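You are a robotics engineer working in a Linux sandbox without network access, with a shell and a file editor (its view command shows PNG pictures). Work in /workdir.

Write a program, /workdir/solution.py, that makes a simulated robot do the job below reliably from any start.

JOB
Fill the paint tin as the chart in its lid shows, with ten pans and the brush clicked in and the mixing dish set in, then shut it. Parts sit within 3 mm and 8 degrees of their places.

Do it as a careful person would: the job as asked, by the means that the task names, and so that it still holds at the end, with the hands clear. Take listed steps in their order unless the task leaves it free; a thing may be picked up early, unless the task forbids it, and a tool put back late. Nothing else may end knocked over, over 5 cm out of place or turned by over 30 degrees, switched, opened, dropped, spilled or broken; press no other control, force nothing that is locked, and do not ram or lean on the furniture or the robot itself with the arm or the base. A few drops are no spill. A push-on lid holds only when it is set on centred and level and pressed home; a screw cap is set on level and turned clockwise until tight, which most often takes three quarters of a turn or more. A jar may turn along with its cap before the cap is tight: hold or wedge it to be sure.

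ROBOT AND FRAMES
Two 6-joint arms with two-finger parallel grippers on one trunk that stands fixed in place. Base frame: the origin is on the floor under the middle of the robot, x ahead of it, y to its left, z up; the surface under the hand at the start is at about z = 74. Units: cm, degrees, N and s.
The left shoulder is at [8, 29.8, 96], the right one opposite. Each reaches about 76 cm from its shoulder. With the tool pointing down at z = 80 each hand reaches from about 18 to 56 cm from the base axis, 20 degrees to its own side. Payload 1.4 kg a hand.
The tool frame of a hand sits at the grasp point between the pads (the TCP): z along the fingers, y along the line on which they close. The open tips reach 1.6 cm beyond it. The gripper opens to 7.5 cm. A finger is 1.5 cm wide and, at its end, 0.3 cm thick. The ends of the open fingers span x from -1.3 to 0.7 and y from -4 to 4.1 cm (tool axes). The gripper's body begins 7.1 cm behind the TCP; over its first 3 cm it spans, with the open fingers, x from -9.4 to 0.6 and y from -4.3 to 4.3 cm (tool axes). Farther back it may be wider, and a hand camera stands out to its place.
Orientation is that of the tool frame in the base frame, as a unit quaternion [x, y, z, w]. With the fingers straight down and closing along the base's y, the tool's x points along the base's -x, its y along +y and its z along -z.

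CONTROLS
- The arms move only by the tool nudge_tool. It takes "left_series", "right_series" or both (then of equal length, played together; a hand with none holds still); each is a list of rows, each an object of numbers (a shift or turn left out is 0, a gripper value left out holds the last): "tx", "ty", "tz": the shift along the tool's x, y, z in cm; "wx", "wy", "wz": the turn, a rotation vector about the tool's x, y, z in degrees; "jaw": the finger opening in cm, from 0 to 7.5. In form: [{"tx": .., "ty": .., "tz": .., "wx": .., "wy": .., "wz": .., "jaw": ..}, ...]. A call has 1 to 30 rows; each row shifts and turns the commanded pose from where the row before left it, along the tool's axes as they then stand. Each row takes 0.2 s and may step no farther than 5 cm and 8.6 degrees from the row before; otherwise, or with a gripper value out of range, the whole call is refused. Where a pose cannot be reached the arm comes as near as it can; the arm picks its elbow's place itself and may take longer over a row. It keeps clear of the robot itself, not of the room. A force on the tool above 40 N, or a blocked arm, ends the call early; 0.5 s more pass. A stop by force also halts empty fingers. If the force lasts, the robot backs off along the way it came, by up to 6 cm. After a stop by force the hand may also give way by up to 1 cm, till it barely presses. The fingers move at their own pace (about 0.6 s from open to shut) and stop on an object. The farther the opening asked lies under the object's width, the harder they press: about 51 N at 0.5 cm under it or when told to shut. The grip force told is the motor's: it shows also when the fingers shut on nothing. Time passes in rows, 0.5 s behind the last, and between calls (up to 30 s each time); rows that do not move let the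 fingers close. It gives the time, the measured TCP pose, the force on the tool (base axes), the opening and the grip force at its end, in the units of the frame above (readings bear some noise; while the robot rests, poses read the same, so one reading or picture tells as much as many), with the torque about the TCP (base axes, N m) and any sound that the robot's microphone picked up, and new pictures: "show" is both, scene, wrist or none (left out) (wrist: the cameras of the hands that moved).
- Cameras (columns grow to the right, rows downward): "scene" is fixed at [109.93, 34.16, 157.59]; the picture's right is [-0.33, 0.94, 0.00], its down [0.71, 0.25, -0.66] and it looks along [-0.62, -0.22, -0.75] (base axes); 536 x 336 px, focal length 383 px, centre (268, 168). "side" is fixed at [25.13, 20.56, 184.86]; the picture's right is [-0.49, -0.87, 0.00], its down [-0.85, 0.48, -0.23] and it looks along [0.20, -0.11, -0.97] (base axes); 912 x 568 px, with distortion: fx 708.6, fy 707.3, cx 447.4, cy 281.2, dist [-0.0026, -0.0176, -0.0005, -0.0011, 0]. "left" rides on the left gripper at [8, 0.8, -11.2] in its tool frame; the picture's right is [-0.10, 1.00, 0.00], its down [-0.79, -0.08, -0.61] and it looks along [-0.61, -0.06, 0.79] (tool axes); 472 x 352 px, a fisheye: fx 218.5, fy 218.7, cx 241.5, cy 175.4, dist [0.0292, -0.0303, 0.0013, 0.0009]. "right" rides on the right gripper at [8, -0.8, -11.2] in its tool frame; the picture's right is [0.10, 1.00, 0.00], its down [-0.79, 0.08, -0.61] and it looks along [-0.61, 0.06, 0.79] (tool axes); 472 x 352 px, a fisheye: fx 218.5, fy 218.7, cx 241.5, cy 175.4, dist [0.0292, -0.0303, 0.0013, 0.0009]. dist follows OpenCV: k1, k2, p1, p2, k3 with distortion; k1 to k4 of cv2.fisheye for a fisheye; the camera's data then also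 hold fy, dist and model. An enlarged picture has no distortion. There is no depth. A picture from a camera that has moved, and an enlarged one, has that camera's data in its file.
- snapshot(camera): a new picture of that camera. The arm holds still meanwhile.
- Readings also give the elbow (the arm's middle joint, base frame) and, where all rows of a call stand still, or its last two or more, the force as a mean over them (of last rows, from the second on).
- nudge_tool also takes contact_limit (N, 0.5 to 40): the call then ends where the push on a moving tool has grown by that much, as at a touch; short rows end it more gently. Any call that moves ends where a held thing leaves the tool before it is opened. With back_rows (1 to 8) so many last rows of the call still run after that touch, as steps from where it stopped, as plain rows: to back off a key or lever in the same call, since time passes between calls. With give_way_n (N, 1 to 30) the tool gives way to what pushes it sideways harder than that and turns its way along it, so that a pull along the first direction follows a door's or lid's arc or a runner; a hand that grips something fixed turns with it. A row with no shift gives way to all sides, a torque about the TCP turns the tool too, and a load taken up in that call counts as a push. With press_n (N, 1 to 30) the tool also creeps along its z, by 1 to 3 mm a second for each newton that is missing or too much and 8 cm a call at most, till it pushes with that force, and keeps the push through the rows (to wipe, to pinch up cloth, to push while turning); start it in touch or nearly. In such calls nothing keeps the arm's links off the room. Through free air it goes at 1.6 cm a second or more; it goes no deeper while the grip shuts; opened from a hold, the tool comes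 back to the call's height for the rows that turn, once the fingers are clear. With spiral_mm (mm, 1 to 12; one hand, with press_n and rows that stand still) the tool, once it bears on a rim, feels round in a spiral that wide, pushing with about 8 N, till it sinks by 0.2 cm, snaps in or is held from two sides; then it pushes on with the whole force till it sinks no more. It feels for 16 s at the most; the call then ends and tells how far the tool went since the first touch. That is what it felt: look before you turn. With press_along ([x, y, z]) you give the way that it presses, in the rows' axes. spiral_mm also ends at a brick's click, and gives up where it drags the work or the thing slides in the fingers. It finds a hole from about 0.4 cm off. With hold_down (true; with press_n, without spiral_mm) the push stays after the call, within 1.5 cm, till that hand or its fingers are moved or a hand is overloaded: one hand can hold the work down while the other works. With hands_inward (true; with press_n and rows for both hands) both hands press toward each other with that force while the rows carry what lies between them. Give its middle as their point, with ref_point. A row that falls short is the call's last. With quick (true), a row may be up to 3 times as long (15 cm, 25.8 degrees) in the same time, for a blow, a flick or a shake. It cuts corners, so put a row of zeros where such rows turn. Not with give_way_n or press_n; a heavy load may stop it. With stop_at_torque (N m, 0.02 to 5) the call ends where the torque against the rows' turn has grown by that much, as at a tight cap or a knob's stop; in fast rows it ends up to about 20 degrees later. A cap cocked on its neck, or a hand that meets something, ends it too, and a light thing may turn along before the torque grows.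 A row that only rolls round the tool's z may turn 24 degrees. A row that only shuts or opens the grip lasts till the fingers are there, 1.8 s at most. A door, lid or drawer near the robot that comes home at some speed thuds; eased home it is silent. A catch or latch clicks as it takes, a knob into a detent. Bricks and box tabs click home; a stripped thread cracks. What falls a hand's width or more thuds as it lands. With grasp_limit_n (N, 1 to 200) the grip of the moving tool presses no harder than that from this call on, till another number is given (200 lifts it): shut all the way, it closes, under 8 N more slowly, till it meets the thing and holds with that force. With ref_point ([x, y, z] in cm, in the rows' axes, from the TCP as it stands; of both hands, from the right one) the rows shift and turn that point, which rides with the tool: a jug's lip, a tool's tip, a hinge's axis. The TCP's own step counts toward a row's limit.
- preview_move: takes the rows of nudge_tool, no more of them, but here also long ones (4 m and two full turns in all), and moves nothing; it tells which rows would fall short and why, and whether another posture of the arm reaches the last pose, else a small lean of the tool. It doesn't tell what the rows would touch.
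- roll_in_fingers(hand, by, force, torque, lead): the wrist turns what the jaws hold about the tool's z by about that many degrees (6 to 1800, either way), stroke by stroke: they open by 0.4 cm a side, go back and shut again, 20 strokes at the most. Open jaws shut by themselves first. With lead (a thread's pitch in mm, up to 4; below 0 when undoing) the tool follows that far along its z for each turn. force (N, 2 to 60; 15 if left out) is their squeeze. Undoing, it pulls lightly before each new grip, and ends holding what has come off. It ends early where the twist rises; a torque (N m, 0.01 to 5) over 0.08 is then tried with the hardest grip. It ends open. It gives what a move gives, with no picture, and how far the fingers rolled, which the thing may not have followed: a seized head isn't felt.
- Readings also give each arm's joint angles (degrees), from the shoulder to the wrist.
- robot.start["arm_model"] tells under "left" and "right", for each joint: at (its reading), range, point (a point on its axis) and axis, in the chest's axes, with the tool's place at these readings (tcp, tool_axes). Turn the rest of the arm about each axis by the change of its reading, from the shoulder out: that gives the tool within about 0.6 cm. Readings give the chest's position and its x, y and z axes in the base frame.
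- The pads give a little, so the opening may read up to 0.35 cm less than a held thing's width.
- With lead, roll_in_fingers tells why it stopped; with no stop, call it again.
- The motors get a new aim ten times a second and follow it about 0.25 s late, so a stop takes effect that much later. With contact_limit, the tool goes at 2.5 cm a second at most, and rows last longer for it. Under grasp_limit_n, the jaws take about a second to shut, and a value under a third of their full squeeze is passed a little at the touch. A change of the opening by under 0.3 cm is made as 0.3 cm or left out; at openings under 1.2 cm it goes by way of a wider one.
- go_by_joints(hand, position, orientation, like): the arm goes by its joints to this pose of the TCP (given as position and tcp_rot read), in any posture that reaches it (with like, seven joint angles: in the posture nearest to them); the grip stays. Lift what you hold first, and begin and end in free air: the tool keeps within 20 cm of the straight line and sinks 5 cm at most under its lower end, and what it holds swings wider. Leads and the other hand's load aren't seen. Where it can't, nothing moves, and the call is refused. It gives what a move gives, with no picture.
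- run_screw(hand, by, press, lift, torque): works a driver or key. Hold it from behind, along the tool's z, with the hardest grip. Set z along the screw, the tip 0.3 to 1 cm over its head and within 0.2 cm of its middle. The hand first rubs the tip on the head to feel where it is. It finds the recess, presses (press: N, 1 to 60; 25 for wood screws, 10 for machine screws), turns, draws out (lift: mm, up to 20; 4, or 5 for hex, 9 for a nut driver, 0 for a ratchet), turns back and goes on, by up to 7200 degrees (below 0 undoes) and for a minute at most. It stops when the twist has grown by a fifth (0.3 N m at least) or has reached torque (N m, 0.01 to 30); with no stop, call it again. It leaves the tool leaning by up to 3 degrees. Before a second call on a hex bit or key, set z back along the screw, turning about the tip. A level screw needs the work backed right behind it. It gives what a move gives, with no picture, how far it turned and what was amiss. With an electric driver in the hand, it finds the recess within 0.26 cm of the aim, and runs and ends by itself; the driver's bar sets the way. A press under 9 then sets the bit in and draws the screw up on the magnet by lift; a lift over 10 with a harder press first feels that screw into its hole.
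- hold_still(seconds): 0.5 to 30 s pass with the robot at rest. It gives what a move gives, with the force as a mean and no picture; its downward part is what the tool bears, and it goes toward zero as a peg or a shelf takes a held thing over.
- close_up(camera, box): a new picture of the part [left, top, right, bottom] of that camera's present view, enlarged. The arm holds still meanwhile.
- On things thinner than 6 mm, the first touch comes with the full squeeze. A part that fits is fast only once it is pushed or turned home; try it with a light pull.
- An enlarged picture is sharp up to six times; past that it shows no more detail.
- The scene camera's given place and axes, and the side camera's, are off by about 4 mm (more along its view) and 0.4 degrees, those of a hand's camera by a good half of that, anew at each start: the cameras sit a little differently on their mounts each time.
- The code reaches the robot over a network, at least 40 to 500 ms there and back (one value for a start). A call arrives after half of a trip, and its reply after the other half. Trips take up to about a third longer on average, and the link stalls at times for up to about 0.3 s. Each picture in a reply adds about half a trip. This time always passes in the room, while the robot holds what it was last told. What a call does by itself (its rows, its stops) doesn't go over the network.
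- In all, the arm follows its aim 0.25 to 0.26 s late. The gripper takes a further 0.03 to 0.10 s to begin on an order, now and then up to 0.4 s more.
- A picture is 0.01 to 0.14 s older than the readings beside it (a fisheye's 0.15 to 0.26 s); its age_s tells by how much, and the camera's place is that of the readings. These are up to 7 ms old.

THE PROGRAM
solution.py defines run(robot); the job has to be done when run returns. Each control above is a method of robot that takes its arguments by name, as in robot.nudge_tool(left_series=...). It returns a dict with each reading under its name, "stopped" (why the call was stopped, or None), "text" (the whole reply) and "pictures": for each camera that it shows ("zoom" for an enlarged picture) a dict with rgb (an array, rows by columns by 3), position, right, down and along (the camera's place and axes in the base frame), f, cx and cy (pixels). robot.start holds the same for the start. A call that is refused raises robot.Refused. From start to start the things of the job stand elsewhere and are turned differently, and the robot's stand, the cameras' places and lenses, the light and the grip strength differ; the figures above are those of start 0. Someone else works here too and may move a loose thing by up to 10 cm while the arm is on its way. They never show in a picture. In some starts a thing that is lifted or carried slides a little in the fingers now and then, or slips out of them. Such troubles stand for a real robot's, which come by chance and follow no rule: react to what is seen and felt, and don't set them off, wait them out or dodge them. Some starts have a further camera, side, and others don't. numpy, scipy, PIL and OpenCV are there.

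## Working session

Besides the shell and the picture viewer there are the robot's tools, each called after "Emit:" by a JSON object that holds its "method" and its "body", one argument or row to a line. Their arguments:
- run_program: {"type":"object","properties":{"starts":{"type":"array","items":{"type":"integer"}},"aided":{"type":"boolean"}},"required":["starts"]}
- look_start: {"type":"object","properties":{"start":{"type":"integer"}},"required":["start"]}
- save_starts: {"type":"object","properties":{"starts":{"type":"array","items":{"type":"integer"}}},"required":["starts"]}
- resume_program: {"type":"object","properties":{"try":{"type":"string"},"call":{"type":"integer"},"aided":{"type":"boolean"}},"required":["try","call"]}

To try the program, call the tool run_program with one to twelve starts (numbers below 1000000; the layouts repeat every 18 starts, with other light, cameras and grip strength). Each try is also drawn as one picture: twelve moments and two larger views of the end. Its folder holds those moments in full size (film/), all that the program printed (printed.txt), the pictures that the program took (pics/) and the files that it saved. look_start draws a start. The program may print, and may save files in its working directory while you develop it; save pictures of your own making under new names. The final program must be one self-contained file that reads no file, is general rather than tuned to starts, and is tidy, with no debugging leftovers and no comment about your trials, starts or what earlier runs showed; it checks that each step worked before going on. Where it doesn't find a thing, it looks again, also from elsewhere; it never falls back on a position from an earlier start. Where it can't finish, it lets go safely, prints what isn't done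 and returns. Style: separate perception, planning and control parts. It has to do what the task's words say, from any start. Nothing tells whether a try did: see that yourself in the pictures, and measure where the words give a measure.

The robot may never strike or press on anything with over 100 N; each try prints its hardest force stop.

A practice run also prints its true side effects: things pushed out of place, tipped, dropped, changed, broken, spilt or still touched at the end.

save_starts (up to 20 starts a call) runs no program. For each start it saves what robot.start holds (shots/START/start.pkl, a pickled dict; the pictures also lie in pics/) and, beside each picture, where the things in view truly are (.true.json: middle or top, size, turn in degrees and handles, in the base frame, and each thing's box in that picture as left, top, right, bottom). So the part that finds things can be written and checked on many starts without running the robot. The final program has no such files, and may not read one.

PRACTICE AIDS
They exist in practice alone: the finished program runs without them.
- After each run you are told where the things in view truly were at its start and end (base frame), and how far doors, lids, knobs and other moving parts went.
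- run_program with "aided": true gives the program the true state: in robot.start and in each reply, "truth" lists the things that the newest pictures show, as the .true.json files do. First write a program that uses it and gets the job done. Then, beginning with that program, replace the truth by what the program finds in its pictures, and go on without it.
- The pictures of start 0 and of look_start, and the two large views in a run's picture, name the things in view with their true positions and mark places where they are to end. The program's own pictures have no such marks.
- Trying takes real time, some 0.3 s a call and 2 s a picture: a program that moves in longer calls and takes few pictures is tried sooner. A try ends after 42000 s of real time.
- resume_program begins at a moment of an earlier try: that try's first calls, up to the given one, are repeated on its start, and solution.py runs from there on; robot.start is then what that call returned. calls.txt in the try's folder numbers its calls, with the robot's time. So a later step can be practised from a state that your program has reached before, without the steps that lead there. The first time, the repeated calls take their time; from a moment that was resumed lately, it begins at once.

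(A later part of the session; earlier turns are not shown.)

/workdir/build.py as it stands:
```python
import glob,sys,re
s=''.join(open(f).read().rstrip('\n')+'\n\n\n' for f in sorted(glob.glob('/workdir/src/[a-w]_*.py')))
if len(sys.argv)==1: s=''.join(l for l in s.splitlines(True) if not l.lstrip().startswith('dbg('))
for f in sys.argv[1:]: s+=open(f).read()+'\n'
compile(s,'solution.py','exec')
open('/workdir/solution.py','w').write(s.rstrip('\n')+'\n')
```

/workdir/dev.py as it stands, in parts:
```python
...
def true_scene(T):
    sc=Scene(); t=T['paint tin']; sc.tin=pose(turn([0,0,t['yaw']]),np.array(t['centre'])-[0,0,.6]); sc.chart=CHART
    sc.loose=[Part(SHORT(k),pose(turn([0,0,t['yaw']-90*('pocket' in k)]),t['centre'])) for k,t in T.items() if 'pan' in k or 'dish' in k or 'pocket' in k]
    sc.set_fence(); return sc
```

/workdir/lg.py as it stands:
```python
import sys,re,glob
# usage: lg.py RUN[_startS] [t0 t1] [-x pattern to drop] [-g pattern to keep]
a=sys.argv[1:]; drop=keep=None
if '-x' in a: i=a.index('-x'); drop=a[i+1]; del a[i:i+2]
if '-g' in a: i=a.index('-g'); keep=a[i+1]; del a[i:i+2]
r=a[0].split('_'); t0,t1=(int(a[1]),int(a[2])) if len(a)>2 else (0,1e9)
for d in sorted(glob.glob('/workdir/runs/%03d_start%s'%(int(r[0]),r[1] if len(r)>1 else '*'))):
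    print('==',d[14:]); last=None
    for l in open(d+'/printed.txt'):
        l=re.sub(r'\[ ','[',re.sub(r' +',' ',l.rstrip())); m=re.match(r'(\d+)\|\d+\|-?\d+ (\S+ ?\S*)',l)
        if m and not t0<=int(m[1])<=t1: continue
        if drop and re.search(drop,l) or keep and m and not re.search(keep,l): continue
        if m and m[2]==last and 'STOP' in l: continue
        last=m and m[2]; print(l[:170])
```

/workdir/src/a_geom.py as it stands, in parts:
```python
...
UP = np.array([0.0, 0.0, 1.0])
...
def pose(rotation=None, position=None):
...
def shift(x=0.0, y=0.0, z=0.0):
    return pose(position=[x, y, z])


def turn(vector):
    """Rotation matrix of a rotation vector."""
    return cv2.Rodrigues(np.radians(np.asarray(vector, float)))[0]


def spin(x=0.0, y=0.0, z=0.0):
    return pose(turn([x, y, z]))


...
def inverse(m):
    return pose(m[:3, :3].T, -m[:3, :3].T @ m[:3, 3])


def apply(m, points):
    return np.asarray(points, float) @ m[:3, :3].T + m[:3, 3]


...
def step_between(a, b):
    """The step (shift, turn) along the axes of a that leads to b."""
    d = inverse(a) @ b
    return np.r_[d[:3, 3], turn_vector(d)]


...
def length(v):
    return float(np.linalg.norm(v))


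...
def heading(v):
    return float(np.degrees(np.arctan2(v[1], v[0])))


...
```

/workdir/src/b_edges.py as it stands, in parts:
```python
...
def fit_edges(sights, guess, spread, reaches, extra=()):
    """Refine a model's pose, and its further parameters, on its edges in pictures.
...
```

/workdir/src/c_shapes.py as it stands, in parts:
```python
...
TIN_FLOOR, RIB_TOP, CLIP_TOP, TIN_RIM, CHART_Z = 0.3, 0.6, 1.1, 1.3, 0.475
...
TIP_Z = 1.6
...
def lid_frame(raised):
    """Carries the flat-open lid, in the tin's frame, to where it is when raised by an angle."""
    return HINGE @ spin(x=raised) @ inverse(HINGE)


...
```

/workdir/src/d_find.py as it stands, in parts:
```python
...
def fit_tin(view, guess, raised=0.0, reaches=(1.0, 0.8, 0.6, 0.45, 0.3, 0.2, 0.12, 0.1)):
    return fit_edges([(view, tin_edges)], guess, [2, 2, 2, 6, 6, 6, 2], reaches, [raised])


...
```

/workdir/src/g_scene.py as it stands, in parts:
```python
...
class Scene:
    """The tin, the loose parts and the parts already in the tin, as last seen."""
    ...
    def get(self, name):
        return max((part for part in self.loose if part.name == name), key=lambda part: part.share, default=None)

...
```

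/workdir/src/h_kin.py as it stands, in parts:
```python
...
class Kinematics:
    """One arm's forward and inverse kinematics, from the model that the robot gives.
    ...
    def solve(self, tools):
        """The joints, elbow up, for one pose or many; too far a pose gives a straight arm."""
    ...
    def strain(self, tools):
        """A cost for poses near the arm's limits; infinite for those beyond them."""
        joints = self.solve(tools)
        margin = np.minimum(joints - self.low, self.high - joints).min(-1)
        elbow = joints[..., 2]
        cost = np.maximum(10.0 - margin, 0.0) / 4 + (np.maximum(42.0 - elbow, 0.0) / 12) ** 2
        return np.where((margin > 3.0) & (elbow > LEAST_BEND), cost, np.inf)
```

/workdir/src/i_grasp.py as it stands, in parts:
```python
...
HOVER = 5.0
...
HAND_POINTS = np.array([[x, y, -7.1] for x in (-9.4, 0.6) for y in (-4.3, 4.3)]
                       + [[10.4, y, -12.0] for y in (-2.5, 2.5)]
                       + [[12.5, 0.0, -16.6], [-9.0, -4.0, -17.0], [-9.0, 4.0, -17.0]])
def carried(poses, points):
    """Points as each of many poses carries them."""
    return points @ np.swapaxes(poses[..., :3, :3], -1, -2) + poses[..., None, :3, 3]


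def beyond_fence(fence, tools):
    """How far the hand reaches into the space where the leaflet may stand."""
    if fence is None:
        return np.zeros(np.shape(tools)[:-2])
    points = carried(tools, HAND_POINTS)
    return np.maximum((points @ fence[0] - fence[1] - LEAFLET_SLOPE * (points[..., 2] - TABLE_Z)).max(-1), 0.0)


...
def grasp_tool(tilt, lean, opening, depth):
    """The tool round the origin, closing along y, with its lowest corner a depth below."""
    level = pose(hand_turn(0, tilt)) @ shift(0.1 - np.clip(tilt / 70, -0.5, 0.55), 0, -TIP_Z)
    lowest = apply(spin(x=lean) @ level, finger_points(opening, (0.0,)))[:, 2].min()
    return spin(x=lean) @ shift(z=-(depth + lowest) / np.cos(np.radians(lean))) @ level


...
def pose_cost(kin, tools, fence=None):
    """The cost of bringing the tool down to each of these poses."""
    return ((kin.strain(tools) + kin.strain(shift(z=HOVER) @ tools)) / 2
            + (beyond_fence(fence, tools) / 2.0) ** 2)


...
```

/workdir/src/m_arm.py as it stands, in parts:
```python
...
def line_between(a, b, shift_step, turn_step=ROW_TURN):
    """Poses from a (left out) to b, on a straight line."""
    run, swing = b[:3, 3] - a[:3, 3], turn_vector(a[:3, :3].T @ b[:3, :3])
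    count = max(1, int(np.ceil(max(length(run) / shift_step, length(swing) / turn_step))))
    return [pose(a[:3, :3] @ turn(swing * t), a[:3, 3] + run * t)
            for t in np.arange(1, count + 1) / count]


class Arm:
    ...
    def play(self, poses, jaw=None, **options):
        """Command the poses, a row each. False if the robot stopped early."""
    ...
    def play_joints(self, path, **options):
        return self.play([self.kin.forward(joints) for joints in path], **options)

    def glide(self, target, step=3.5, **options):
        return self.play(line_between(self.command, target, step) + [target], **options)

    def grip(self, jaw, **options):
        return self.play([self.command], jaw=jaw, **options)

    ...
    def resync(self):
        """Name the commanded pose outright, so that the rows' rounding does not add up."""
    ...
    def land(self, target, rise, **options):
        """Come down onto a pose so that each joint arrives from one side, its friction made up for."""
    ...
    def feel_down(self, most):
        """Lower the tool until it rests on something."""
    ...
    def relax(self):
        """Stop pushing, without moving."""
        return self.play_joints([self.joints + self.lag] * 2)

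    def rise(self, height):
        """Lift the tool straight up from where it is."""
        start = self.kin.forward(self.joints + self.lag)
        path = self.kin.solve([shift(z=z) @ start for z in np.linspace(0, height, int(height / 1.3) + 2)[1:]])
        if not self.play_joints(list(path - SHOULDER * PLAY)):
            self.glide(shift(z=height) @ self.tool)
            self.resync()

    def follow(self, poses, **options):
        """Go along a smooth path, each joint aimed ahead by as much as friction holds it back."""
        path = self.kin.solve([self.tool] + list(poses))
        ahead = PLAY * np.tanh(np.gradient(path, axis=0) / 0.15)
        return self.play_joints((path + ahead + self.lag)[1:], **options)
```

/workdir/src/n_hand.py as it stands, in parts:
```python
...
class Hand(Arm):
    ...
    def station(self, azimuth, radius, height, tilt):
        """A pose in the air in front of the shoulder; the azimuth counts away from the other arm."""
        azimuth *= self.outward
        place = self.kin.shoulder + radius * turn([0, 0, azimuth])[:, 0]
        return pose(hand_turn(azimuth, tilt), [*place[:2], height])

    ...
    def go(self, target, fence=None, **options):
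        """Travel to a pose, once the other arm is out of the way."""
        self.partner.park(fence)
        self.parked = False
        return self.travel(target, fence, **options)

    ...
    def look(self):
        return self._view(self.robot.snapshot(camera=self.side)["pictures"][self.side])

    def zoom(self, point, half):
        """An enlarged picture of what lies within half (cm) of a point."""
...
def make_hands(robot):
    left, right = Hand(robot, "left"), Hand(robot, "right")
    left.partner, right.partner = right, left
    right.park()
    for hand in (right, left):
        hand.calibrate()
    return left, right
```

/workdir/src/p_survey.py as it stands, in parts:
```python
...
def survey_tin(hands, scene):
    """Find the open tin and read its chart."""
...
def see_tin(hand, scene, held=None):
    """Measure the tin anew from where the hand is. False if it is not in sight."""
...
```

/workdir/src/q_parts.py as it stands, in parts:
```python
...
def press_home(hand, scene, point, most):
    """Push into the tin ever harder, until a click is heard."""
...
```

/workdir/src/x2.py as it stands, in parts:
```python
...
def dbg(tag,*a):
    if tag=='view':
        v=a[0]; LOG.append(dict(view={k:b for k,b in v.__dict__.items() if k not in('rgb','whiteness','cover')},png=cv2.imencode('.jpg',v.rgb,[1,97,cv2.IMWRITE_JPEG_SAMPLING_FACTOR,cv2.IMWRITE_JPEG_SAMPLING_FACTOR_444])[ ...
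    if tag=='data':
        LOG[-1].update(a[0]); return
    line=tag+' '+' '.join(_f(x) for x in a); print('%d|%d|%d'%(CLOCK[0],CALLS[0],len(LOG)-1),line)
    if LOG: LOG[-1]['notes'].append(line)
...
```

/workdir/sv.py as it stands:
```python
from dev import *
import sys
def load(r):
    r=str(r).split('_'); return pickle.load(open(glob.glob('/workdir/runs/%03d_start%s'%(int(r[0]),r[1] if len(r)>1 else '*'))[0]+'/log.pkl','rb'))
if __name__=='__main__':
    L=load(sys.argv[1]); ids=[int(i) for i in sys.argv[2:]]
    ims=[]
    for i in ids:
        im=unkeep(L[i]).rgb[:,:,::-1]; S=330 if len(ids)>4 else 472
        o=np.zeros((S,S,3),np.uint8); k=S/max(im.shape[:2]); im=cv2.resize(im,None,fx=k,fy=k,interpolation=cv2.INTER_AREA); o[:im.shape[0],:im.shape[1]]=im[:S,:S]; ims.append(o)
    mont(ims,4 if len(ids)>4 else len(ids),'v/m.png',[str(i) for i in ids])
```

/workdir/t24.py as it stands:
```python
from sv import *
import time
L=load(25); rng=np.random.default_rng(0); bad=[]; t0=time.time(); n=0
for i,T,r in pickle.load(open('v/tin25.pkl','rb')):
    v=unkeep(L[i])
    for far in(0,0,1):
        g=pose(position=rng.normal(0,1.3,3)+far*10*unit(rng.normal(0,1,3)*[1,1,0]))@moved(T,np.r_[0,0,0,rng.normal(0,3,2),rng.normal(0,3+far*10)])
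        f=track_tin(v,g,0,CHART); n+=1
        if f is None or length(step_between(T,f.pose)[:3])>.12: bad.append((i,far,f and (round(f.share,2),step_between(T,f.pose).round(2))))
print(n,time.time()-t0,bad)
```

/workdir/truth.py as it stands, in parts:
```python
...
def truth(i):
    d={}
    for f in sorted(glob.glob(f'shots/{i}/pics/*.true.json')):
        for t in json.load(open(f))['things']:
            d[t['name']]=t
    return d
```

View /workdir/v/m.png

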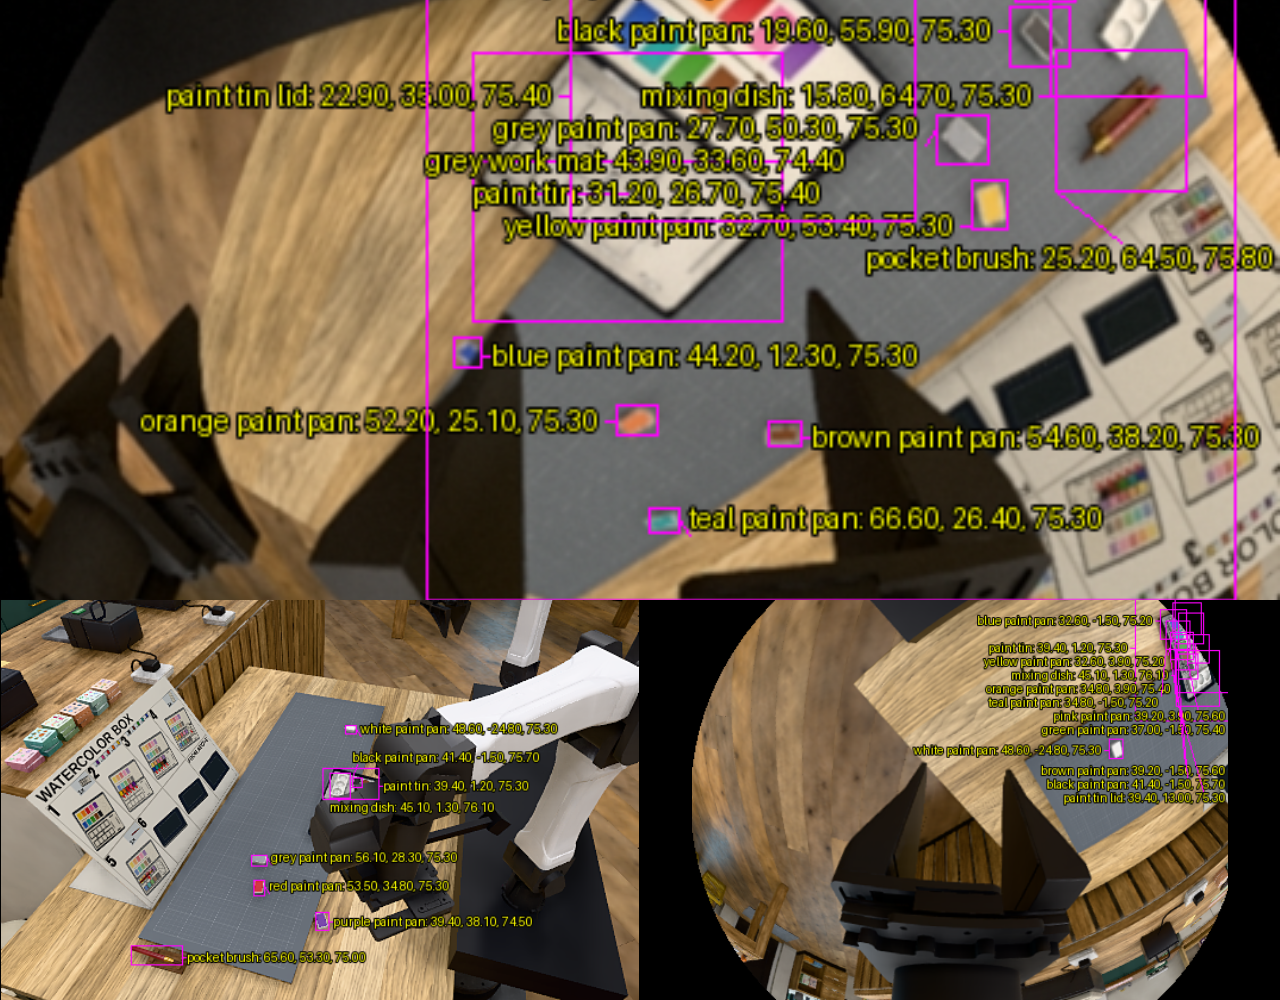

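```bash
cd /workdir && cat > src/j_lid.py <<'E'
# =============================================================================
# Planning: how to swing the lid over, and how to press with the fingertips
# =============================================================================

LID_ANGLES = np.arange(0, 116, 5)
LID_TILTS = np.arange(-45, 76, 5)
LID_FLOOR = 0.73
LID_TOP = 2 * TIN_RIM


def lid_holds():
    """Places on the lid's wall to pinch, each with the least and the greatest tilt of the tool there."""
    for x, (y, forward, backward) in itertools.product((-8.75, 8.75), ((11, 75, 45), (13, 75, 40), (15, 65, 30))):
        yield shift(x, y, LID_FLOOR) @ spin(z=-90), -35, forward
        yield shift(x, y, LID_FLOOR) @ spin(z=90), -backward, 40
    for x, yaw in ((0, 0), (3, 0), (0, 180), (-3, 180)):
        yield shift(x, 17.55, LID_FLOOR) @ spin(z=yaw), -40, 75


def plan_swing(kin, scene, hold, least, most):
    """The cost and the tool's poses, in the open lid's frame, of the farthest swing by one hold.

    The tool may pivot on the pinched wall, so its tilt is chosen anew for each angle of the lid.
    """
    pinches = hold @ np.array([grasp_tool(tilt, 0, 0.3, 0.0) for tilt in LID_TILTS])
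    poses = np.array([lid_frame(angle) for angle in LID_ANGLES])[:, None] @ pinches
    tools = scene.tin @ poses
    costs = kin.strain(tools) + (beyond_fence(scene.fence, tools) / 2.0) ** 2
    costs[:, (LID_TILTS < least) | (LID_TILTS > most)] = np.inf
    costs[carried(poses, HAND_POINTS)[..., 2].min(-1) < 2.8] = np.inf
    joints = kin.solve(tools)
    pivots = np.abs(LID_TILTS[:, None] - LID_TILTS) / 5.0
    totals = 5 * pose_cost(kin, tools[0]) + costs[0] + np.where(np.abs(LID_TILTS) > 35, np.inf, (LID_TILTS / 20) ** 2)
    choices = []
    for i in range(1, len(LID_ANGLES)):
        leaps = np.abs(joints[i][:, None] - joints[i - 1]).max(-1)
        steps = np.where((pivots > 2) | (leaps > 20), np.inf, 0.6 * pivots ** 2 + (leaps / 12) ** 2)
        options = totals + steps + costs[i][:, None]
        if not np.isfinite(options).any():
            break
        choices.append(options.argmin(1))
        totals = options.min(1)
    tilts = [int(totals.argmin())]
    for choice in reversed(choices):
        tilts.append(choice[tilts[-1]])
    short = LID_ANGLES[-1] - LID_ANGLES[len(choices)]
    return totals.min() + 0.25 * short ** 2, poses[np.arange(len(tilts)), tilts[::-1]]


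def plan_swings(kins, scene):
    """Ways to stand the lid up, the best first: the arm's index and the tool's poses."""
    plans = [(*plan_swing(kin, scene, *hold), index) for index, kin in enumerate(kins) for hold in lid_holds()]
    dbg('swings', [(round(cost), len(poses), index) for cost, poses, index in sorted(plans, key=lambda plan: plan[0])[:5]])
    return [(index, poses) for cost, poses, index in sorted(plans, key=lambda plan: plan[0]) if np.isfinite(cost)]


def push_path():
    """Where the fingertips go, in the tin's frame, to push the standing lid over from behind."""
    arc = [apply(lid_frame(angle), [0.0, 15.3, -0.35]) for angle in range(90, 173, 9)]
    return np.array([[0.0, y, z] for y, z in ((15.5, 17.0), (15.5, 10.7), (11.5, 10.7))] + arc)


def plan_poke(kins, scene, points, near=None):
    """The arm's index and the tool's poses that best lead the shut fingertips through points of the tin.

    Of poses that are about as good, one turned like the tool pose near is chosen.
    """
    turns = list(itertools.product(range(0, 360, 15), range(-24, 31, 6)))
    tools = np.array([[shift(*point) @ spin(z=yaw) @ grasp_tool(tilt, 0, 0.0, 0.0) for point in points]
                      for yaw, tilt in turns])
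    costs = np.array([pose_cost(kin, scene.tin @ tools, scene.fence).mean(1) + [(tilt / 14) ** 2 for _, tilt in turns]
                      + (kin.solve(scene.tin @ tools[:, 0])[:, 5] / 70) ** 2 for kin in kins])
    if near is not None:
        costs += np.sqrt(np.maximum(3.0 - np.einsum("ij,nij->n", (inverse(scene.tin) @ near)[:3, :3], tools[:, 0, :3, :3]), 0.0))
    index, best = np.unravel_index(np.argmin(costs), costs.shape)
    return index, tools[best]
E
cat > src/r_lid.py <<'E'
# =============================================================================
# Control: shutting the lid
# =============================================================================

PINCH_OPENING, PINCH_FORCE = 2.4, 6


def open_lid(scene):
    return scene.tin @ lid_frame(scene.raised)


def pinch_wall(hand, scene, pinch):
    """Take the open lid by its wall, lightly enough for the fingers to pivot on it."""
    for _ in range(3):
        above = shift(z=HOVER) @ open_lid(scene) @ pinch
        hand.go(above, scene.fence, jaw=PINCH_OPENING)
        if not see_tin(hand, scene):
            return False
        if length((open_lid(scene) @ pinch - above)[:2, 3]) < 3.0:
            break
    for height in (1.3,) + (0.05,) * 9:
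        hand.land(shift(z=height) @ open_lid(scene) @ pinch, 1.8)
        if not see_tin(hand, scene):
            break
        error = (inverse(open_lid(scene)) @ hand.tool - pinch)[:3, 3]
        dbg('pinch', error)
        if error[2] < 0.14 and length(error[:2]) < 0.45:
            hand.grip(0.0, grasp_limit_n=PINCH_FORCE)
            dbg('pinched', hand.jaw)
            return True
    hand.rise(HOVER)
    return False


def stand_lid_up(hand, scene, poses):
    """Swing the lid up by its wall and let go of it. False if it could not be taken."""
    if not pinch_wall(hand, scene, poses[0]):
        return False
    path = open_lid(scene) @ poses
    hand.follow([m for a, b in zip(path, path[1:]) for m in line_between(a, b, 0.6, 4.0)])
    dbg('swung', step_between(path[-1], hand.tool), hand.jaw, hand.force, LIDNOW(hand))
    hand.relax()
    hand.grip(1.8, grasp_limit_n=200)
    clear = pose(position=2.0 * (open_lid(scene) @ lid_frame(LID_ANGLES[len(poses) - 1] - 10))[:3, 2]) @ hand.tool
    hand.follow(line_between(hand.tool, clear, 0.7))
    hand.glide(shift(z=scene.tin[2, 3] + 18.0 - clear[2, 3]) @ clear, step=2.0)
    hand.resync()
    dbg('left lid', LIDNOW(hand))
    return True


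def push_lid_over(hands, scene):
    """Lead the standing lid down with the shut fingers."""
    index, poses = plan_poke([hand.kin for hand in hands], scene, push_path())
    hand, path = hands[index], scene.tin @ poses
    hand.go(shift(z=max(scene.tin[2, 3] + 18.0 - path[0, 2, 3], 0.0)) @ path[0], scene.fence, jaw=0.0)
    hand.follow([m for a, b in zip(path, path[1:]) for m in line_between(a, b, 1.0)])
    dbg('pushed', hand.force, LIDNOW(hand))
    hand.rise(HOVER)
    return hand
E
python3 - <<'E'
import re
p='/workdir/src/m_arm.py'; s=open(p).read()
s=s.replace("""        return self.play([self.kin.forward(joints) for joints in path], **options)
""","""        path = np.clip(path, self.kin.low + 0.5, self.kin.high - 0.5)
        return self.play([self.kin.forward(joints) for joints in path], **options)
""")
open(p,'w').write(s)
p='/workdir/src/d_find.py'; s=open(p).read()
s=s.replace("""    return fit_edges([(view, tin_edges)], guess, [2, 2, 2, 6, 6, 6, 2], reaches, [raised])
""","""    \"\"\"The fit of the open tin. If its lid seems to have risen, the base is also sought from the lid.\"\"\"
    def fit(start, widths):
        return fit_edges([(view, tin_edges)], start, [2, 2, 2, 6, 6, 6, 2], widths, [raised])

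    fits = [fit(guess, reaches)]
    if abs(fits[0].extra[0] - raised) > 2.5:
        fits.append(fit(fits[0].pose @ lid_frame(fits[0].extra[0] - raised), reaches[-4:]))
    return max(fits, key=lambda fit: fit.share)
""")
open(p,'w').write(s)
p='/workdir/src/x2.py'; s=open(p).read()
s+='''
def LIDNOW(hand):
    r=SPY.r.nudge_tool(**{hand.side+'_series':[{}]},show='scene'); T={t['name']:t for t in r.get('truth',[])}
    return round(180-T.get('paint tin lid',{}).get('now',999),1),[T.get('paint tin',{}).get(k) for k in('centre','yaw','tilt')]
'''
open(p,'w').write(s)
E
python3 t24.py
cat > t27.py <<'E'
from dev import *
import time
st=pickle.load(open('shots/3/start.pkl','rb'))
K=[Kinematics(st,h) for h in('left','right')]
print(K[0].low,K[0].high)
for s in range(18):
    sc=true_scene(truth(s)); t0=time.time()
    plans=sorted([(*plan_swing(k,sc,*h),i,h[0][:2,3],round(heading(h[0][:3,0]))) for i,k in enumerate(K) for h in lid_holds()],key=lambda p:p[0])
    def tl(p,j): 
        m=inverse(lid_frame(LID_ANGLES[j]))@p[1][j]; return round(np.degrees(np.arctan2(m[2,0]*-1,-m[2,2])))
    i,P=plan_poke(K,sc,push_path())
    print(s,' | '.join(f'{p[0]:.0f} a{LID_ANGLES[len(p[1])-1]} h{p[2]} {p[3]} {p[4]} t{tl(p,0)}>{tl(p,len(p[1])-1)}' for p in plans[:2]),'push',i,K[i].strain(sc.tin@P).max().round(1),'%.1fs'%(time.time()-t0))
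E
python3 t27.py
```

```text
180 35.50068545341492 [(117, 1, None), (326, 0, (np.float64(1.0), array([ 0.03,  0.08, -0.11, -0.5 , -0.39, -0.14]))), (326, 1, (np.float64(1.0), array([ 0.03,  0.08, -0.11, -0.5 , -0.38, -0.13]))), (364, 1, None)]
[-148.  -88.    2.  -88.    2. -118.] [173. 118. 175.  88. 178. 118.]
0 23 a110 h1 [ 3.   17.55] 0 t35>70 | 39 a105 h1 [ 0.   17.55] 0 t35>60 push 0 0.0 0.3s
1 9 a115 h0 [ 8.75 11.  ] -90 t15>75 | 10 a115 h0 [-8.75 11.  ] -90 t0>65 push 0 0.0 0.3s
2 17 a110 h0 [-8.75 11.  ] -90 t20>75 | 35 a105 h0 [-8.75 13.  ] -90 t20>75 push 0 0.0 0.3s
3 23 a110 h1 [ 0.   17.55] 180 t35>70 | 37 a105 h0 [-8.75 11.  ] 90 t15>-45 push 0 0.0 0.3s
4 35 a105 h0 [ 8.75 11.  ] 90 t5>-45 | 35 a105 h0 [ 8.75 13.  ] 90 t10>-40 push 0 inf 0.3s
5 35 a105 h0 [ 8.75 11.  ] 90 t-5>-45 | 35 a105 h0 [ 8.75 13.  ] 90 t0>-40 push 1 0.0 0.3s
6 12 a115 h0 [-8.75 11.  ] -90 t20>75 | 17 a110 h0 [-8.75 13.  ] -90 t20>75 push 0 0.0 0.3s
7 73 a100 h1 [ 3.   17.55] 0 t35>75 | 75 a100 h1 [ 0.   17.55] 0 t35>75 push 0 0.0 0.3s
8 77 a100 h1 [ 3.   17.55] 0 t30>75 | 112 a95 h0 [ 8.75 11.  ] -90 t10>75 push 0 0.0 0.3s
9 77 a100 h1 [ 3.   17.55] 0 t30>75 | 123 a95 h1 [ 0.   17.55] 0 t30>75 push 0 0.0 0.3s
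10 43 a105 h1 [ 3.   17.55] 0 t35>75 | 68 a100 h0 [ 8.75 11.  ] -90 t10>75 push 0 0.0 0.3s
11 35 a105 h1 [-8.75 11.  ] 90 t0>-45 | 36 a105 h1 [-8.75 13.  ] 90 t0>-40 push 0 0.0 0.3s
12 68 a100 h0 [ 8.75 11.  ] -90 t10>75 | 75 a100 h1 [ 3.   17.55] 0 t30>75 push 0 0.0 0.3s
13 76 a100 h1 [ 3.   17.55] 0 t30>75 | 113 a95 h0 [ 8.75 11.  ] -90 t10>75 push 0 0.0 0.3s
14 110 a95 h0 [ 8.75 11.  ] -90 t15>75 | 112 a95 h0 [ 8.75 13.  ] -90 t15>75 push 0 0.0 0.3s
15 40 a105 h0 [-8.75 11.  ] 90 t25>-45 | 40 a105 h0 [-8.75 13.  ] 90 t25>-40 push 0 inf 0.3s
16 40 a105 h0 [-8.75 11.  ] 90 t25>-45 | 40 a105 h1 [ 8.75 11.  ] 90 t30>-45 push 0 inf 0.3s
17 39 a105 h0 [-8.75 11.  ] 90 t20>-45 | 40 a105 h0 [-8.75 13.  ] 90 t25>-40 push 0 inf 0.3s
```

```bash
cd /workdir && python3 - <<'E'
p='/workdir/src/j_lid.py'; s=open(p).read()
a=s.index('def push_path'); 
s=s[:a]+'''def push_path(x):
    """Where the fingertips go, in the tin's frame, to push the standing lid over from behind."""
    arc = [apply(lid_frame(angle), [x, 15.0, -0.35]) for angle in range(90, 173, 9)]
    return np.array([[x, y, z] for y, z in ((10.0, 16.5), (14.0, 15.0), (14.0, 10.4), (11.0, 10.4))] + arc)


def plan_poke(kins, scene, paths):
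    """The arm's index and the tool's poses that best lead the shut fingertips along one of the paths.

    A path lists points in the tin's frame; so are the poses given.
    """
    yaws, tilts = np.array(list(itertools.product(range(0, 360, 15), range(-24, 43, 6)))).T
    holds = np.array([spin(z=yaw) @ grasp_tool(tilt, 0, 0.0, 0.0) for yaw, tilt in zip(yaws, tilts)])
    poses = np.array([[shift(*point) for point in path] for path in paths])[:, None] @ holds[:, None]
    tools = scene.tin @ poses
    costs = np.array([(kin.strain(tools) + (kin.solve(tools)[..., 5] / 70) ** 2).mean(-1) for kin in kins])
    costs += (beyond_fence(scene.fence, tools).max(-1) / 2.0) ** 2 + (tilts / 14) ** 2
    index, path, hold = np.unravel_index(np.argmin(costs), costs.shape)
    return index, poses[path, hold]
'''
open(p,'w').write(s)
p='/workdir/src/r_lid.py'; s=open(p).read()
s=s.replace("scene, push_path())","scene, [push_path(x) for x in (0.0, -3.0, 3.0)])")
s=s.replace("hand.go(shift(z=max(scene.tin[2, 3] + 18.0 - path[0, 2, 3], 0.0)) @ path[0], scene.fence, jaw=0.0)","hand.go(path[0], scene.fence, jaw=0.0)")
open(p,'w').write(s)
E
sed -i 's/push_path())/[push_path(x) for x in (0,-3,3)])/; s/K\[i\].strain(sc.tin@P).max().round(1)/K[i].strain(sc.tin@P).max().round(1),round(angle_between(P[0,:3,2],-UP)),beyond_fence(sc.fence,sc.tin@P).max().round(1)/' t27.py; python3 t27.py | sed 's/.*push/push/' | tr '\n' ';'
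cat > e.py <<'E'
def run(robot):
    hands, scene = make_hands(robot), Scene()
    survey_tin(hands, scene)
    T={t['name']:t for t in robot.start['truth']}
    kins=[h.kin for h in hands]
    m=T['grey work mat']; n=turn([0,0,m['yaw']])[:,0 if m['size'][0]<m['size'][1] else 1]; n*=np.sign(n@m['centre']); scene.fence=(n,n@m['centre']+14)
    for k,(index,poses) in enumerate(plan_swings(kins,scene)[:3]):
        hand=hands[index]; dbg('plan',index,len(poses),poses[0][:3,3])
        if not stand_lid_up(hand,scene,poses): continue
        if LIDNOW(hand)[0]>20: break
    hand=push_lid_over(hands,scene); hand.look()
    i,P=plan_poke(kins,scene,[[[0,-4.8,LID_TOP+z] for z in (5,0.8,0)]]); hand=hands[i]
    hand.go(scene.tin@P[0],scene.fence,jaw=0); hand.look(); hand.zoom(scene.tin[:3,3]+2.6*UP,11)
    hand.land(scene.tin@P[1],1.5); hand.look(); hand.feel_down(3)
    dbg('touch',apply(inverse(scene.tin)@hand.tool,[0,0,1.6]),LIDNOW(hand),hand.sounds)
    press_home(hand,scene,[0,0,TIP_Z],36); hand.relax(); hand.rise(5); hand.look()
    dbg('END',LIDNOW(hand),scene.tin[:3,3])
    hand.go(hand.station(10,38,104,50),scene.fence,jaw=7.5); hand.look()
E
python3 build.py e.py src/x2.py
```

```text
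[-148.  -88.    2.  -88.    2. -118.] [173. 118. 175.  88. 178. 118.];push 0 0.0 0 0.0 0.1s;push 0 0.0 0 0.0 0.1s;push 0 0.0 0 0.0 0.1s;push 0 0.0 12 0.0 0.1s;push 0 0.2 24 0.0 0.1s;push 0 1.8 6 0.0 0.1s;push 0 0.0 0 0.0 0.1s;push 0 0.0 0 0.0 0.1s;push 0 0.0 0 0.0 0.1s;push 0 0.4 12 0.0 0.1s;push 0 0.0 0 0.0 0.1s;push 0 0.0 6 0.0 0.1s;push 0 0.0 0 0.0 0.1s;push 0 0.4 0 0.0 0.1s;push 0 0.0 6 0.0 0.1s;push 0 0.0 36 0.0 0.1s;push 0 0.0 42 0.0 0.1s;push 0 1.2 30 0.0 0.1s;
```

Emit:
{"method": "run_program", "body": {
  "starts": [0,2,9,17],
  "aided": true
}}

```text
start 0: the program crashed; ended at 22 s after 18 calls; force stops 0; side effects: none; picture: runs/027_start0/film.png
truly, at the start (base frame, cm): paint tin middle [43.9, 14.4, 75.4], turned 58.0 degrees; mixing dish middle [66.7, 15.8, 75.3], turned 33.0 degrees; yellow paint pan middle [64.1, 32.8, 75.3], turned -132.0 degrees; orange paint pan middle [58.9, -4.4, 75.3], turned -87.0 degrees; red paint pan middle [46.6, 38.3, 75.3], turned 85.0 degrees; pink paint pan middle [42.0, -15.2, 75.3], turned -122.0 degrees; purple paint pan middle [51.5, 34.2, 75.3], turned 50.0 degrees; blue paint pan middle [49.7, -8.4, 75.3], turned 43.0 degrees; teal paint pan middle [53.6, -26.2, 75.3], turned 0.0 degrees; green paint pan middle [69.0, 25.7, 75.3], turned -161.0 degrees; brown paint pan middle [66.6, 1.7, 75.3], turned -122.0 degrees; black paint pan middle [50.1, 48.4, 75.3], turned 55.0 degrees; pocket brush middle [64.2, 45.2, 75.8], turned -90.0 degrees; paint tin lid middle [33.9, 20.7, 75.4], turned to 180.0 degrees (shut 0.0, open 180.0); white paint pan middle [48.6, -19.8, 75.3], turned -91.0 degrees; grey paint pan middle [56.1, 33.3, 75.3], turned -80.0 degrees
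truly, at the end (base frame, cm): paint tin middle [43.9, 14.4, 75.4], turned 58.0 degrees; mixing dish middle [66.7, 15.8, 75.3], turned 33.0 degrees; yellow paint pan middle [64.1, 32.8, 75.3], turned -132.0 degrees; orange paint pan middle [58.9, -4.4, 75.3], turned -87.0 degrees; red paint pan middle [46.6, 38.3, 75.3], turned 85.0 degrees; pink paint pan middle [42.0, -15.2, 75.3], turned -122.0 degrees; purple paint pan middle [51.5, 34.2, 75.3], turned 50.0 degrees; blue paint pan middle [49.7, -8.4, 75.3], turned 43.0 degrees; teal paint pan middle [53.6, -26.2, 75.3], turned 0.0 degrees; green paint pan middle [69.0, 25.7, 75.3], turned -161.0 degrees; brown paint pan middle [66.6, 1.7, 75.3], turned -122.0 degrees; black paint pan middle [50.1, 48.4, 75.3], turned 55.0 degrees; pocket brush middle [64.2, 45.2, 75.8], turned -90.0 degrees; paint tin lid middle [33.9, 20.7, 75.4], turned to 180.0 degrees (shut 0.0, open 180.0); grey paint pan middle [56.1, 33.3, 75.3], turned -80.0 degrees; brush rest middle [64.2, 46.0, 75.4], turned -90.0 degrees
truly, parts that move: paint tin lid turns from 0 (shut) to 180 (open) degrees: 180 at the start, 180 to 180 on the way, 180 at the end
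10|8|0 fingers 0.80 [-0.37  0.18  0.27]
17|14|1 fingers 0.88 [-0.24 -0.07  0.12]
20|18|3 tin (1.00 412 [42.45 14.01 74.74])
Traceback (most recent call last):
  File "solution.py", line 2149, in run
    try: _run(SPY)
         ~~~~^^^^^
  File "solution.py", line 2105, in run
    m=T['grey work mat']; n=turn([0,0,m['yaw']])[:,0 if m['size'][0]<m['size'][1] else 1]; n*=np.sign(n@m['centre']); scene.fence=(n,n@m['centre']+14)
      ~^^^^^^^^^^^^^^^^^
KeyError: 'grey work mat'

start 2: the program crashed; ended at 22 s after 18 calls; force stops 0; side effects: none; picture: runs/027_start2/film.png
truly, at the start (base frame, cm): paint tin middle [44.2, 6.5, 75.4], turned 2.0 degrees; mixing dish middle [56.0, 47.8, 75.3], turned -77.0 degrees; yellow paint pan middle [54.5, 38.7, 75.3], turned 72.0 degrees; orange paint pan middle [60.4, -17.0, 75.3], turned -104.0 degrees; red paint pan middle [62.7, 24.0, 75.3], turned 17.0 degrees; pink paint pan middle [35.4, -10.7, 74.5], turned 15.0 degrees; purple paint pan middle [39.6, 38.0, 74.9], turned -145.0 degrees; blue paint pan middle [46.2, -30.2, 75.3], turned 160.0 degrees; teal paint pan middle [57.3, -9.6, 75.3], turned -15.0 degrees; green paint pan middle [68.7, 11.0, 75.3], turned -16.0 degrees; brown paint pan middle [53.5, -34.0, 75.3], turned 166.0 degrees; black paint pan middle [47.3, 42.9, 75.3], turned -113.0 degrees; pocket brush middle [64.2, 40.2, 75.8], turned -90.0 degrees; paint tin lid middle [43.8, 18.3, 75.4], turned to 180.0 degrees (shut 0.0, open 180.0); white paint pan middle [48.6, -24.8, 75.3], turned -91.0 degrees; grey paint pan middle [56.1, 28.3, 75.3], turned -80.0 degrees
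truly, at the end (base frame, cm): paint tin middle [44.2, 6.5, 75.4], turned 2.0 degrees; mixing dish middle [56.0, 47.8, 75.3], turned -77.0 degrees; yellow paint pan middle [54.5, 38.7, 75.3], turned 72.0 degrees; orange paint pan middle [60.4, -17.0, 75.3], turned -104.0 degrees; red paint pan middle [62.7, 24.0, 75.3], turned 17.0 degrees; pink paint pan middle [35.4, -10.7, 74.5], turned 15.0 degrees; purple paint pan middle [39.6, 38.0, 74.9], turned -145.0 degrees; blue paint pan middle [46.2, -30.2, 75.3], turned 160.0 degrees; teal paint pan middle [57.3, -9.6, 75.3], turned -15.0 degrees; green paint pan middle [68.7, 11.0, 75.3], turned -16.0 degrees; brown paint pan middle [53.5, -34.0, 75.3], turned 166.0 degrees; black paint pan middle [47.3, 42.9, 75.3], turned -113.0 degrees; pocket brush middle [64.2, 40.2, 75.8], turned -90.0 degrees; paint tin lid middle [43.8, 18.3, 75.4], turned to 180.0 degrees (shut 0.0, open 180.0); grey paint pan middle [56.1, 28.3, 75.3], turned -80.0 degrees; brush rest middle [64.2, 41.0, 75.4], turned -90.0 degrees
truly, parts that move: paint tin lid turns from 0 (shut) to 180 (open) degrees: 180 at the start, 180 to 180 on the way, 180 at the end
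11|8|0 fingers 0.89 [ 0.03  0.01 -0.2 ]
18|14|1 fingers 0.88 [-0.09 -0.3  -0.22]
21|18|3 tin (1.00 338 [42.53  6.73 74.17])
Traceback (most recent call last):
  File "solution.py", line 2149, in run
    try: _run(SPY)
         ~~~~^^^^^
  File "solution.py", line 2105, in run
    m=T['grey work mat']; n=turn([0,0,m['yaw']])[:,0 if m['size'][0]<m['size'][1] else 1]; n*=np.sign(n@m['centre']); scene.fence=(n,n@m['centre']+14)
      ~^^^^^^^^^^^^^^^^^
KeyError: 'grey work mat'

start 9: the program crashed; ended at 25 s after 18 calls; force stops 0; side effects: none; picture: runs/027_start9/film.png
truly, at the start (base frame, cm): paint tin middle [52.9, 8.9, 75.4], turned 91.0 degrees; mixing dish middle [39.7, 35.2, 75.3], turned 6.0 degrees; yellow paint pan middle [64.1, 15.9, 75.3], turned -16.0 degrees; orange paint pan middle [60.0, -9.3, 75.3], turned 17.0 degrees; red paint pan middle [51.3, 40.2, 75.3], turned -154.0 degrees; pink paint pan middle [42.1, -5.8, 75.3], turned 121.0 degrees; purple paint pan middle [53.2, 45.4, 75.3], turned 10.0 degrees; blue paint pan middle [42.6, -20.1, 75.3], turned -93.0 degrees; teal paint pan middle [59.7, -28.4, 75.3], turned 67.0 degrees; green paint pan middle [58.3, 20.8, 75.3], turned 96.0 degrees; brown paint pan middle [62.5, -22.9, 75.3], turned 54.0 degrees; black paint pan middle [66.3, 32.8, 75.3], turned -140.0 degrees; pocket brush middle [62.7, 41.8, 75.8], turned -89.0 degrees; white paint pan middle [48.3, -23.4, 75.3], turned -90.0 degrees; paint tin lid middle [41.1, 8.7, 75.4], turned to 180.0 degrees (shut 0.0, open 180.0); grey paint pan middle [54.8, 29.8, 75.3], turned -79.0 degrees
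truly, at the end (base frame, cm): paint tin middle [52.9, 8.9, 75.4], turned 91.0 degrees; mixing dish middle [39.7, 35.2, 75.3], turned 6.0 degrees; yellow paint pan middle [64.1, 15.9, 75.3], turned -16.0 degrees; orange paint pan middle [60.0, -9.3, 75.3], turned 17.0 degrees; red paint pan middle [51.3, 40.2, 75.3], turned -154.0 degrees; pink paint pan middle [42.1, -5.8, 75.3], turned 121.0 degrees; purple paint pan middle [53.2, 45.4, 75.3], turned 10.0 degrees; blue paint pan middle [42.6, -20.1, 75.3], turned -93.0 degrees; teal paint pan middle [59.7, -28.4, 75.3], turned 67.0 degrees; green paint pan middle [58.3, 20.8, 75.3], turned 96.0 degrees; brown paint pan middle [62.5, -22.9, 75.3], turned 54.0 degrees; black paint pan middle [66.3, 32.8, 75.3], turned -140.0 degrees; pocket brush middle [62.7, 41.8, 75.8], turned -89.0 degrees; grey paint pan middle [54.8, 29.8, 75.3], turned -79.0 degrees; brush rest middle [62.7, 42.6, 75.4], turned -89.0 degrees; paint tin lid middle [41.1, 8.7, 75.4], turned to 180.0 degrees (shut 0.0, open 180.0)
truly, parts that move: paint tin lid turns from 0 (shut) to 180 (open) degrees: 180 at the start, 180 to 180 on the way, 180 at the end
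11|8|0 fingers 0.83 [-0.37 -0.01  0.01]
19|14|1 fingers 0.86 [ 0.02 -0.16  0.05]
23|18|3 tin (1.00 351 [53.45 10.6  73.77])
Traceback (most recent call last):
  File "solution.py", line 2149, in run
    try: _run(SPY)
         ~~~~^^^^^
  File "solution.py", line 2105, in run
    m=T['grey work mat']; n=turn([0,0,m['yaw']])[:,0 if m['size'][0]<m['size'][1] else 1]; n*=np.sign(n@m['centre']); scene.fence=(n,n@m['centre']+14)
      ~^^^^^^^^^^^^^^^^^
KeyError: 'grey work mat'

start 17: the program ran to its end; ended at 150 s after 135 calls; force stops 10, the hardest at 40 N; side effects: none; picture: runs/027_start17/film.png
truly, at the start (base frame, cm): paint tin middle [48.5, 12.0, 75.4], turned -90.0 degrees; mixing dish middle [64.7, 25.2, 75.3], turned -72.0 degrees; yellow paint pan middle [52.9, 40.5, 75.3], turned -74.0 degrees; orange paint pan middle [53.7, -17.4, 75.3], turned -137.0 degrees; red paint pan middle [40.0, 41.4, 75.0], turned 123.0 degrees; pink paint pan middle [41.4, -2.0, 75.3], turned -162.0 degrees; purple paint pan middle [52.3, 47.3, 75.3], turned 102.0 degrees; blue paint pan middle [46.5, -6.8, 75.3], turned 139.0 degrees; teal paint pan middle [61.0, -7.0, 75.3], turned -91.0 degrees; green paint pan middle [48.6, 40.3, 75.3], turned -6.0 degrees; brown paint pan middle [65.9, -2.0, 75.3], turned 123.0 degrees; black paint pan middle [48.6, 33.7, 75.3], turned 9.0 degrees; pocket brush middle [64.2, 45.2, 75.8], turned -90.0 degrees; white paint pan middle [48.6, -19.8, 75.3], turned -91.0 degrees; grey paint pan middle [56.1, 33.3, 75.3], turned -80.0 degrees; grey work mat middle [56.0, 10.0, 74.4], turned -90.0 degrees
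truly, at the end (base frame, cm): paint tin middle [54.9, 11.7, 75.4], turned -90.0 degrees; mixing dish middle [64.7, 25.2, 75.3], turned -72.0 degrees; yellow paint pan middle [52.9, 40.5, 75.3], turned -74.0 degrees; orange paint pan middle [53.7, -17.4, 75.3], turned -137.0 degrees; red paint pan middle [40.0, 41.4, 75.0], turned 123.0 degrees; pink paint pan middle [41.4, -2.0, 75.3], turned -162.0 degrees; purple paint pan middle [52.3, 47.3, 75.3], turned 102.0 degrees; blue paint pan middle [46.5, -6.8, 75.3], turned 139.0 degrees; teal paint pan middle [61.0, -7.0, 75.3], turned -91.0 degrees; green paint pan middle [48.6, 40.3, 75.3], turned -6.0 degrees; brown paint pan middle [65.9, -2.0, 75.3], turned 123.0 degrees; black paint pan middle [48.6, 33.7, 75.3], turned 9.0 degrees; pocket brush middle [64.2, 45.2, 75.8], turned -90.0 degrees; grey paint pan middle [56.1, 33.3, 75.3], turned -80.0 degrees; brush rest middle [64.2, 46.0, 75.4], turned -90.0 degrees; grey work mat middle [56.0, 10.0, 74.4], turned -90.0 degrees
truly, parts that move: paint tin lid turns from 0 (shut) to 180 (open) degrees: 180 at the start, 180 to 180 on the way, 180 at the end
[-0.24 -0.48 -0.81  0.15  0.47 -0.03] [0.51])
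103|96|35 pinch [-2.   -3.97  0.04]
106|97|35 STOP nudge_tool stopped in row 9 (left hand): the force on the tool passed its limit at 40 N (the readings are from after the stop); the commanded pose is now the measured one ()
106|98|36 see tin (1.00 320 [ 0.01 -0.11 -0.16  0.    0.15  0.05] [0.27])
106|98|36 pinch [-1.57 -3.53  0.55]
108|99|36 STOP nudge_tool stopped in row 8 (left hand): the force on the tool passed its limit at 40 N (the readings are from after the stop); the commanded pose is now the measured one ()
108|100|37 see tin (0.98 313 [ 0.44  0.79  1.25  0.35 -0.79 -0.05] [-0.2])
108|100|37 pinch [-1.49 -3.1   0.5 ]
111|101|37 STOP nudge_tool stopped in row 9 (left hand): the force on the tool passed its limit at 40 N (the readings are from after the stop); the commanded pose is now the measured one ()
111|102|38 see tin (0.99 316 [-0.41 -0.58 -1.09 -1.45  0.65  0.02] [0.02])
111|102|38 pinch [-1.53 -3.14  0.49]
113|103|38 STOP nudge_tool stopped in row 9 (left hand): the force on the tool passed its limit at 40 N (the readings are from after the stop); the commanded pose is now the measured one ()
113|104|39 see tin (1.00 319 [ 0.09  0.12  0.19  0.11 -0.13 -0.  ] [0.07])
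113|104|39 pinch [-1.59 -3.28  0.49]
116|105|39 STOP nudge_tool stopped in row 8 (left hand): the force on the tool passed its limit at 40 N (the readings are from after the stop); the commanded pose is now the measured one ()
116|106|40 see tin (1.00 297 [ 0.05 -0.06  0.28  1.82 -0.11  0.01] [0.55])
116|106|40 pinch [-1.94 -3.92  0.03]
119|108|40 STOP nudge_tool None (left hand out of reach, approached as far as the arm can: row 5 (row 5: the arm can't take that pose from this posture; short by 0.7 cm and 4.0 degrees))
121|110|40 STOP nudge_tool None (left hand out of reach, approached as far as the arm can: row 2 (row 2: the arm can't take that pose from this posture; short by 0.8 cm and 7.0 degrees))
121|110|40 pushed [-24.7  12.3  -4.6] (0.00 ((54.90 11.70 75.40) -90.00 0))
134|121|44 touch [-0.21 -5.57  1.56] (0.00 ((54.90 11.70 75.40) -90.00 0)) ()
136|122|44 press 6 [-2.6  1.3  7.4] ()
137|123|44 press 12 [-4.2  2.5 13.1] ()
139|124|44 press 18 [-3.4  2.8 19.4] ()
140|125|44 press 24 [-0.2  1.4 24.6] ()
142|126|44 STOP nudge_tool stopped in row 4 (left hand): the arm was blocked (hand on something outside); the commanded pose is now the measured one ()
144|129|45 END (0.00 ((54.90 11.70 75.40) -90.00 0)) [55.39 11.11 74.44]
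```

```bash
cd /workdir && python3 lg.py 27_17 0 90 | cut -c1-200 | head -70
```

```text
== 027_start17
9|8|0 fingers 0.82 [-0.18 -0.07 -0.09]
15|14|1 fingers 0.85 [0.32 -0.05 -0.15]
18|18|3 tin None
21|22|5 tin (1.00 349 [49.39 10.25 75.81])
29|28|7 tin (0.94 212 [46.79 10.73 73.21])
32|32|9 tin None
38|38|11 tin None
42|42|13 tin None
44|43|13 STOP nudge_tool None (left hand out of reach, approached as far as the arm can: row 3 (row 3: joint 4 at its end (1 is at the shoulder); short by 0.8 cm and 3.0 
45|46|15 tin None
47|47|15 STOP nudge_tool None (left hand out of reach, approached as far as the arm can: row 3 (row 3: joint 4 at its end (1 is at the shoulder); short by 2.9 cm and 6.0 
47|50|17 tin None
49|51|17 STOP nudge_tool None (left hand out of reach, approached as far as the arm can: row 2 (row 2: joint 4 at its end (1 is at the shoulder); short by 1.1 cm and 2.0 
50|54|19 tin None
57|60|21 tin (1.00 240 [48.18 10.28 73.63])
59|61|21 STOP nudge_tool None (right hand out of reach, approached as far as the arm can: row 5 (row 5: joint 4 at its end (1 is at the shoulder); short by 2.7 cm and 7.0
60|64|23 tin (1.00 286 [46.75 10.79 73.38])
60|64|23 swings ((39 22 0) (40 22 0) (41 22 0) (42 22 0) (71 21 0))
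60|64|23 plan 0 22 [-8.75 10.63 2.44]
69|69|24 see tin (1.00 238 [-0.65 8.37 2.37 6.3 -0.1 -2.26] [-0.02])
72|70|24 STOP nudge_tool None (left hand out of reach, approached as far as the arm can: row 7 (row 7: the arm can't take that pose from this posture; short by 3.2 cm and
73|72|25 see tin (1.00 265 [0.07 0.58 -0.5 -1.67 0.3 -0.13] [-0.02])
75|74|26 see tin None
78|75|26 plan 0 22 [-8.75 12.56 2.43]
79|76|26 STOP nudge_tool None (left hand out of reach, approached as far as the arm can: row 3 (row 3: the arm is stretched; short by 4.2 cm and 1.0 degrees))
80|78|27 see tin (1.00 299 [0.1 0.25 0.17 0.68 -0. -0.06] [-0.06])
83|80|28 see tin (1.00 250 [-0.23 0.34 0.2 -0.95 -0.25 -0.06] [-0.39])
83|80|28 pinch [-0.32 -4.85 0. ]
85|82|29 see tin None
88|83|29 plan 0 22 [8.75 10.41 2.38]
90|84|29 STOP nudge_tool None (left hand out of reach, approached as far as the arm can: row 6 (row 6: the arm is stretched; short by 2.2 cm and 0.0 degrees))
```

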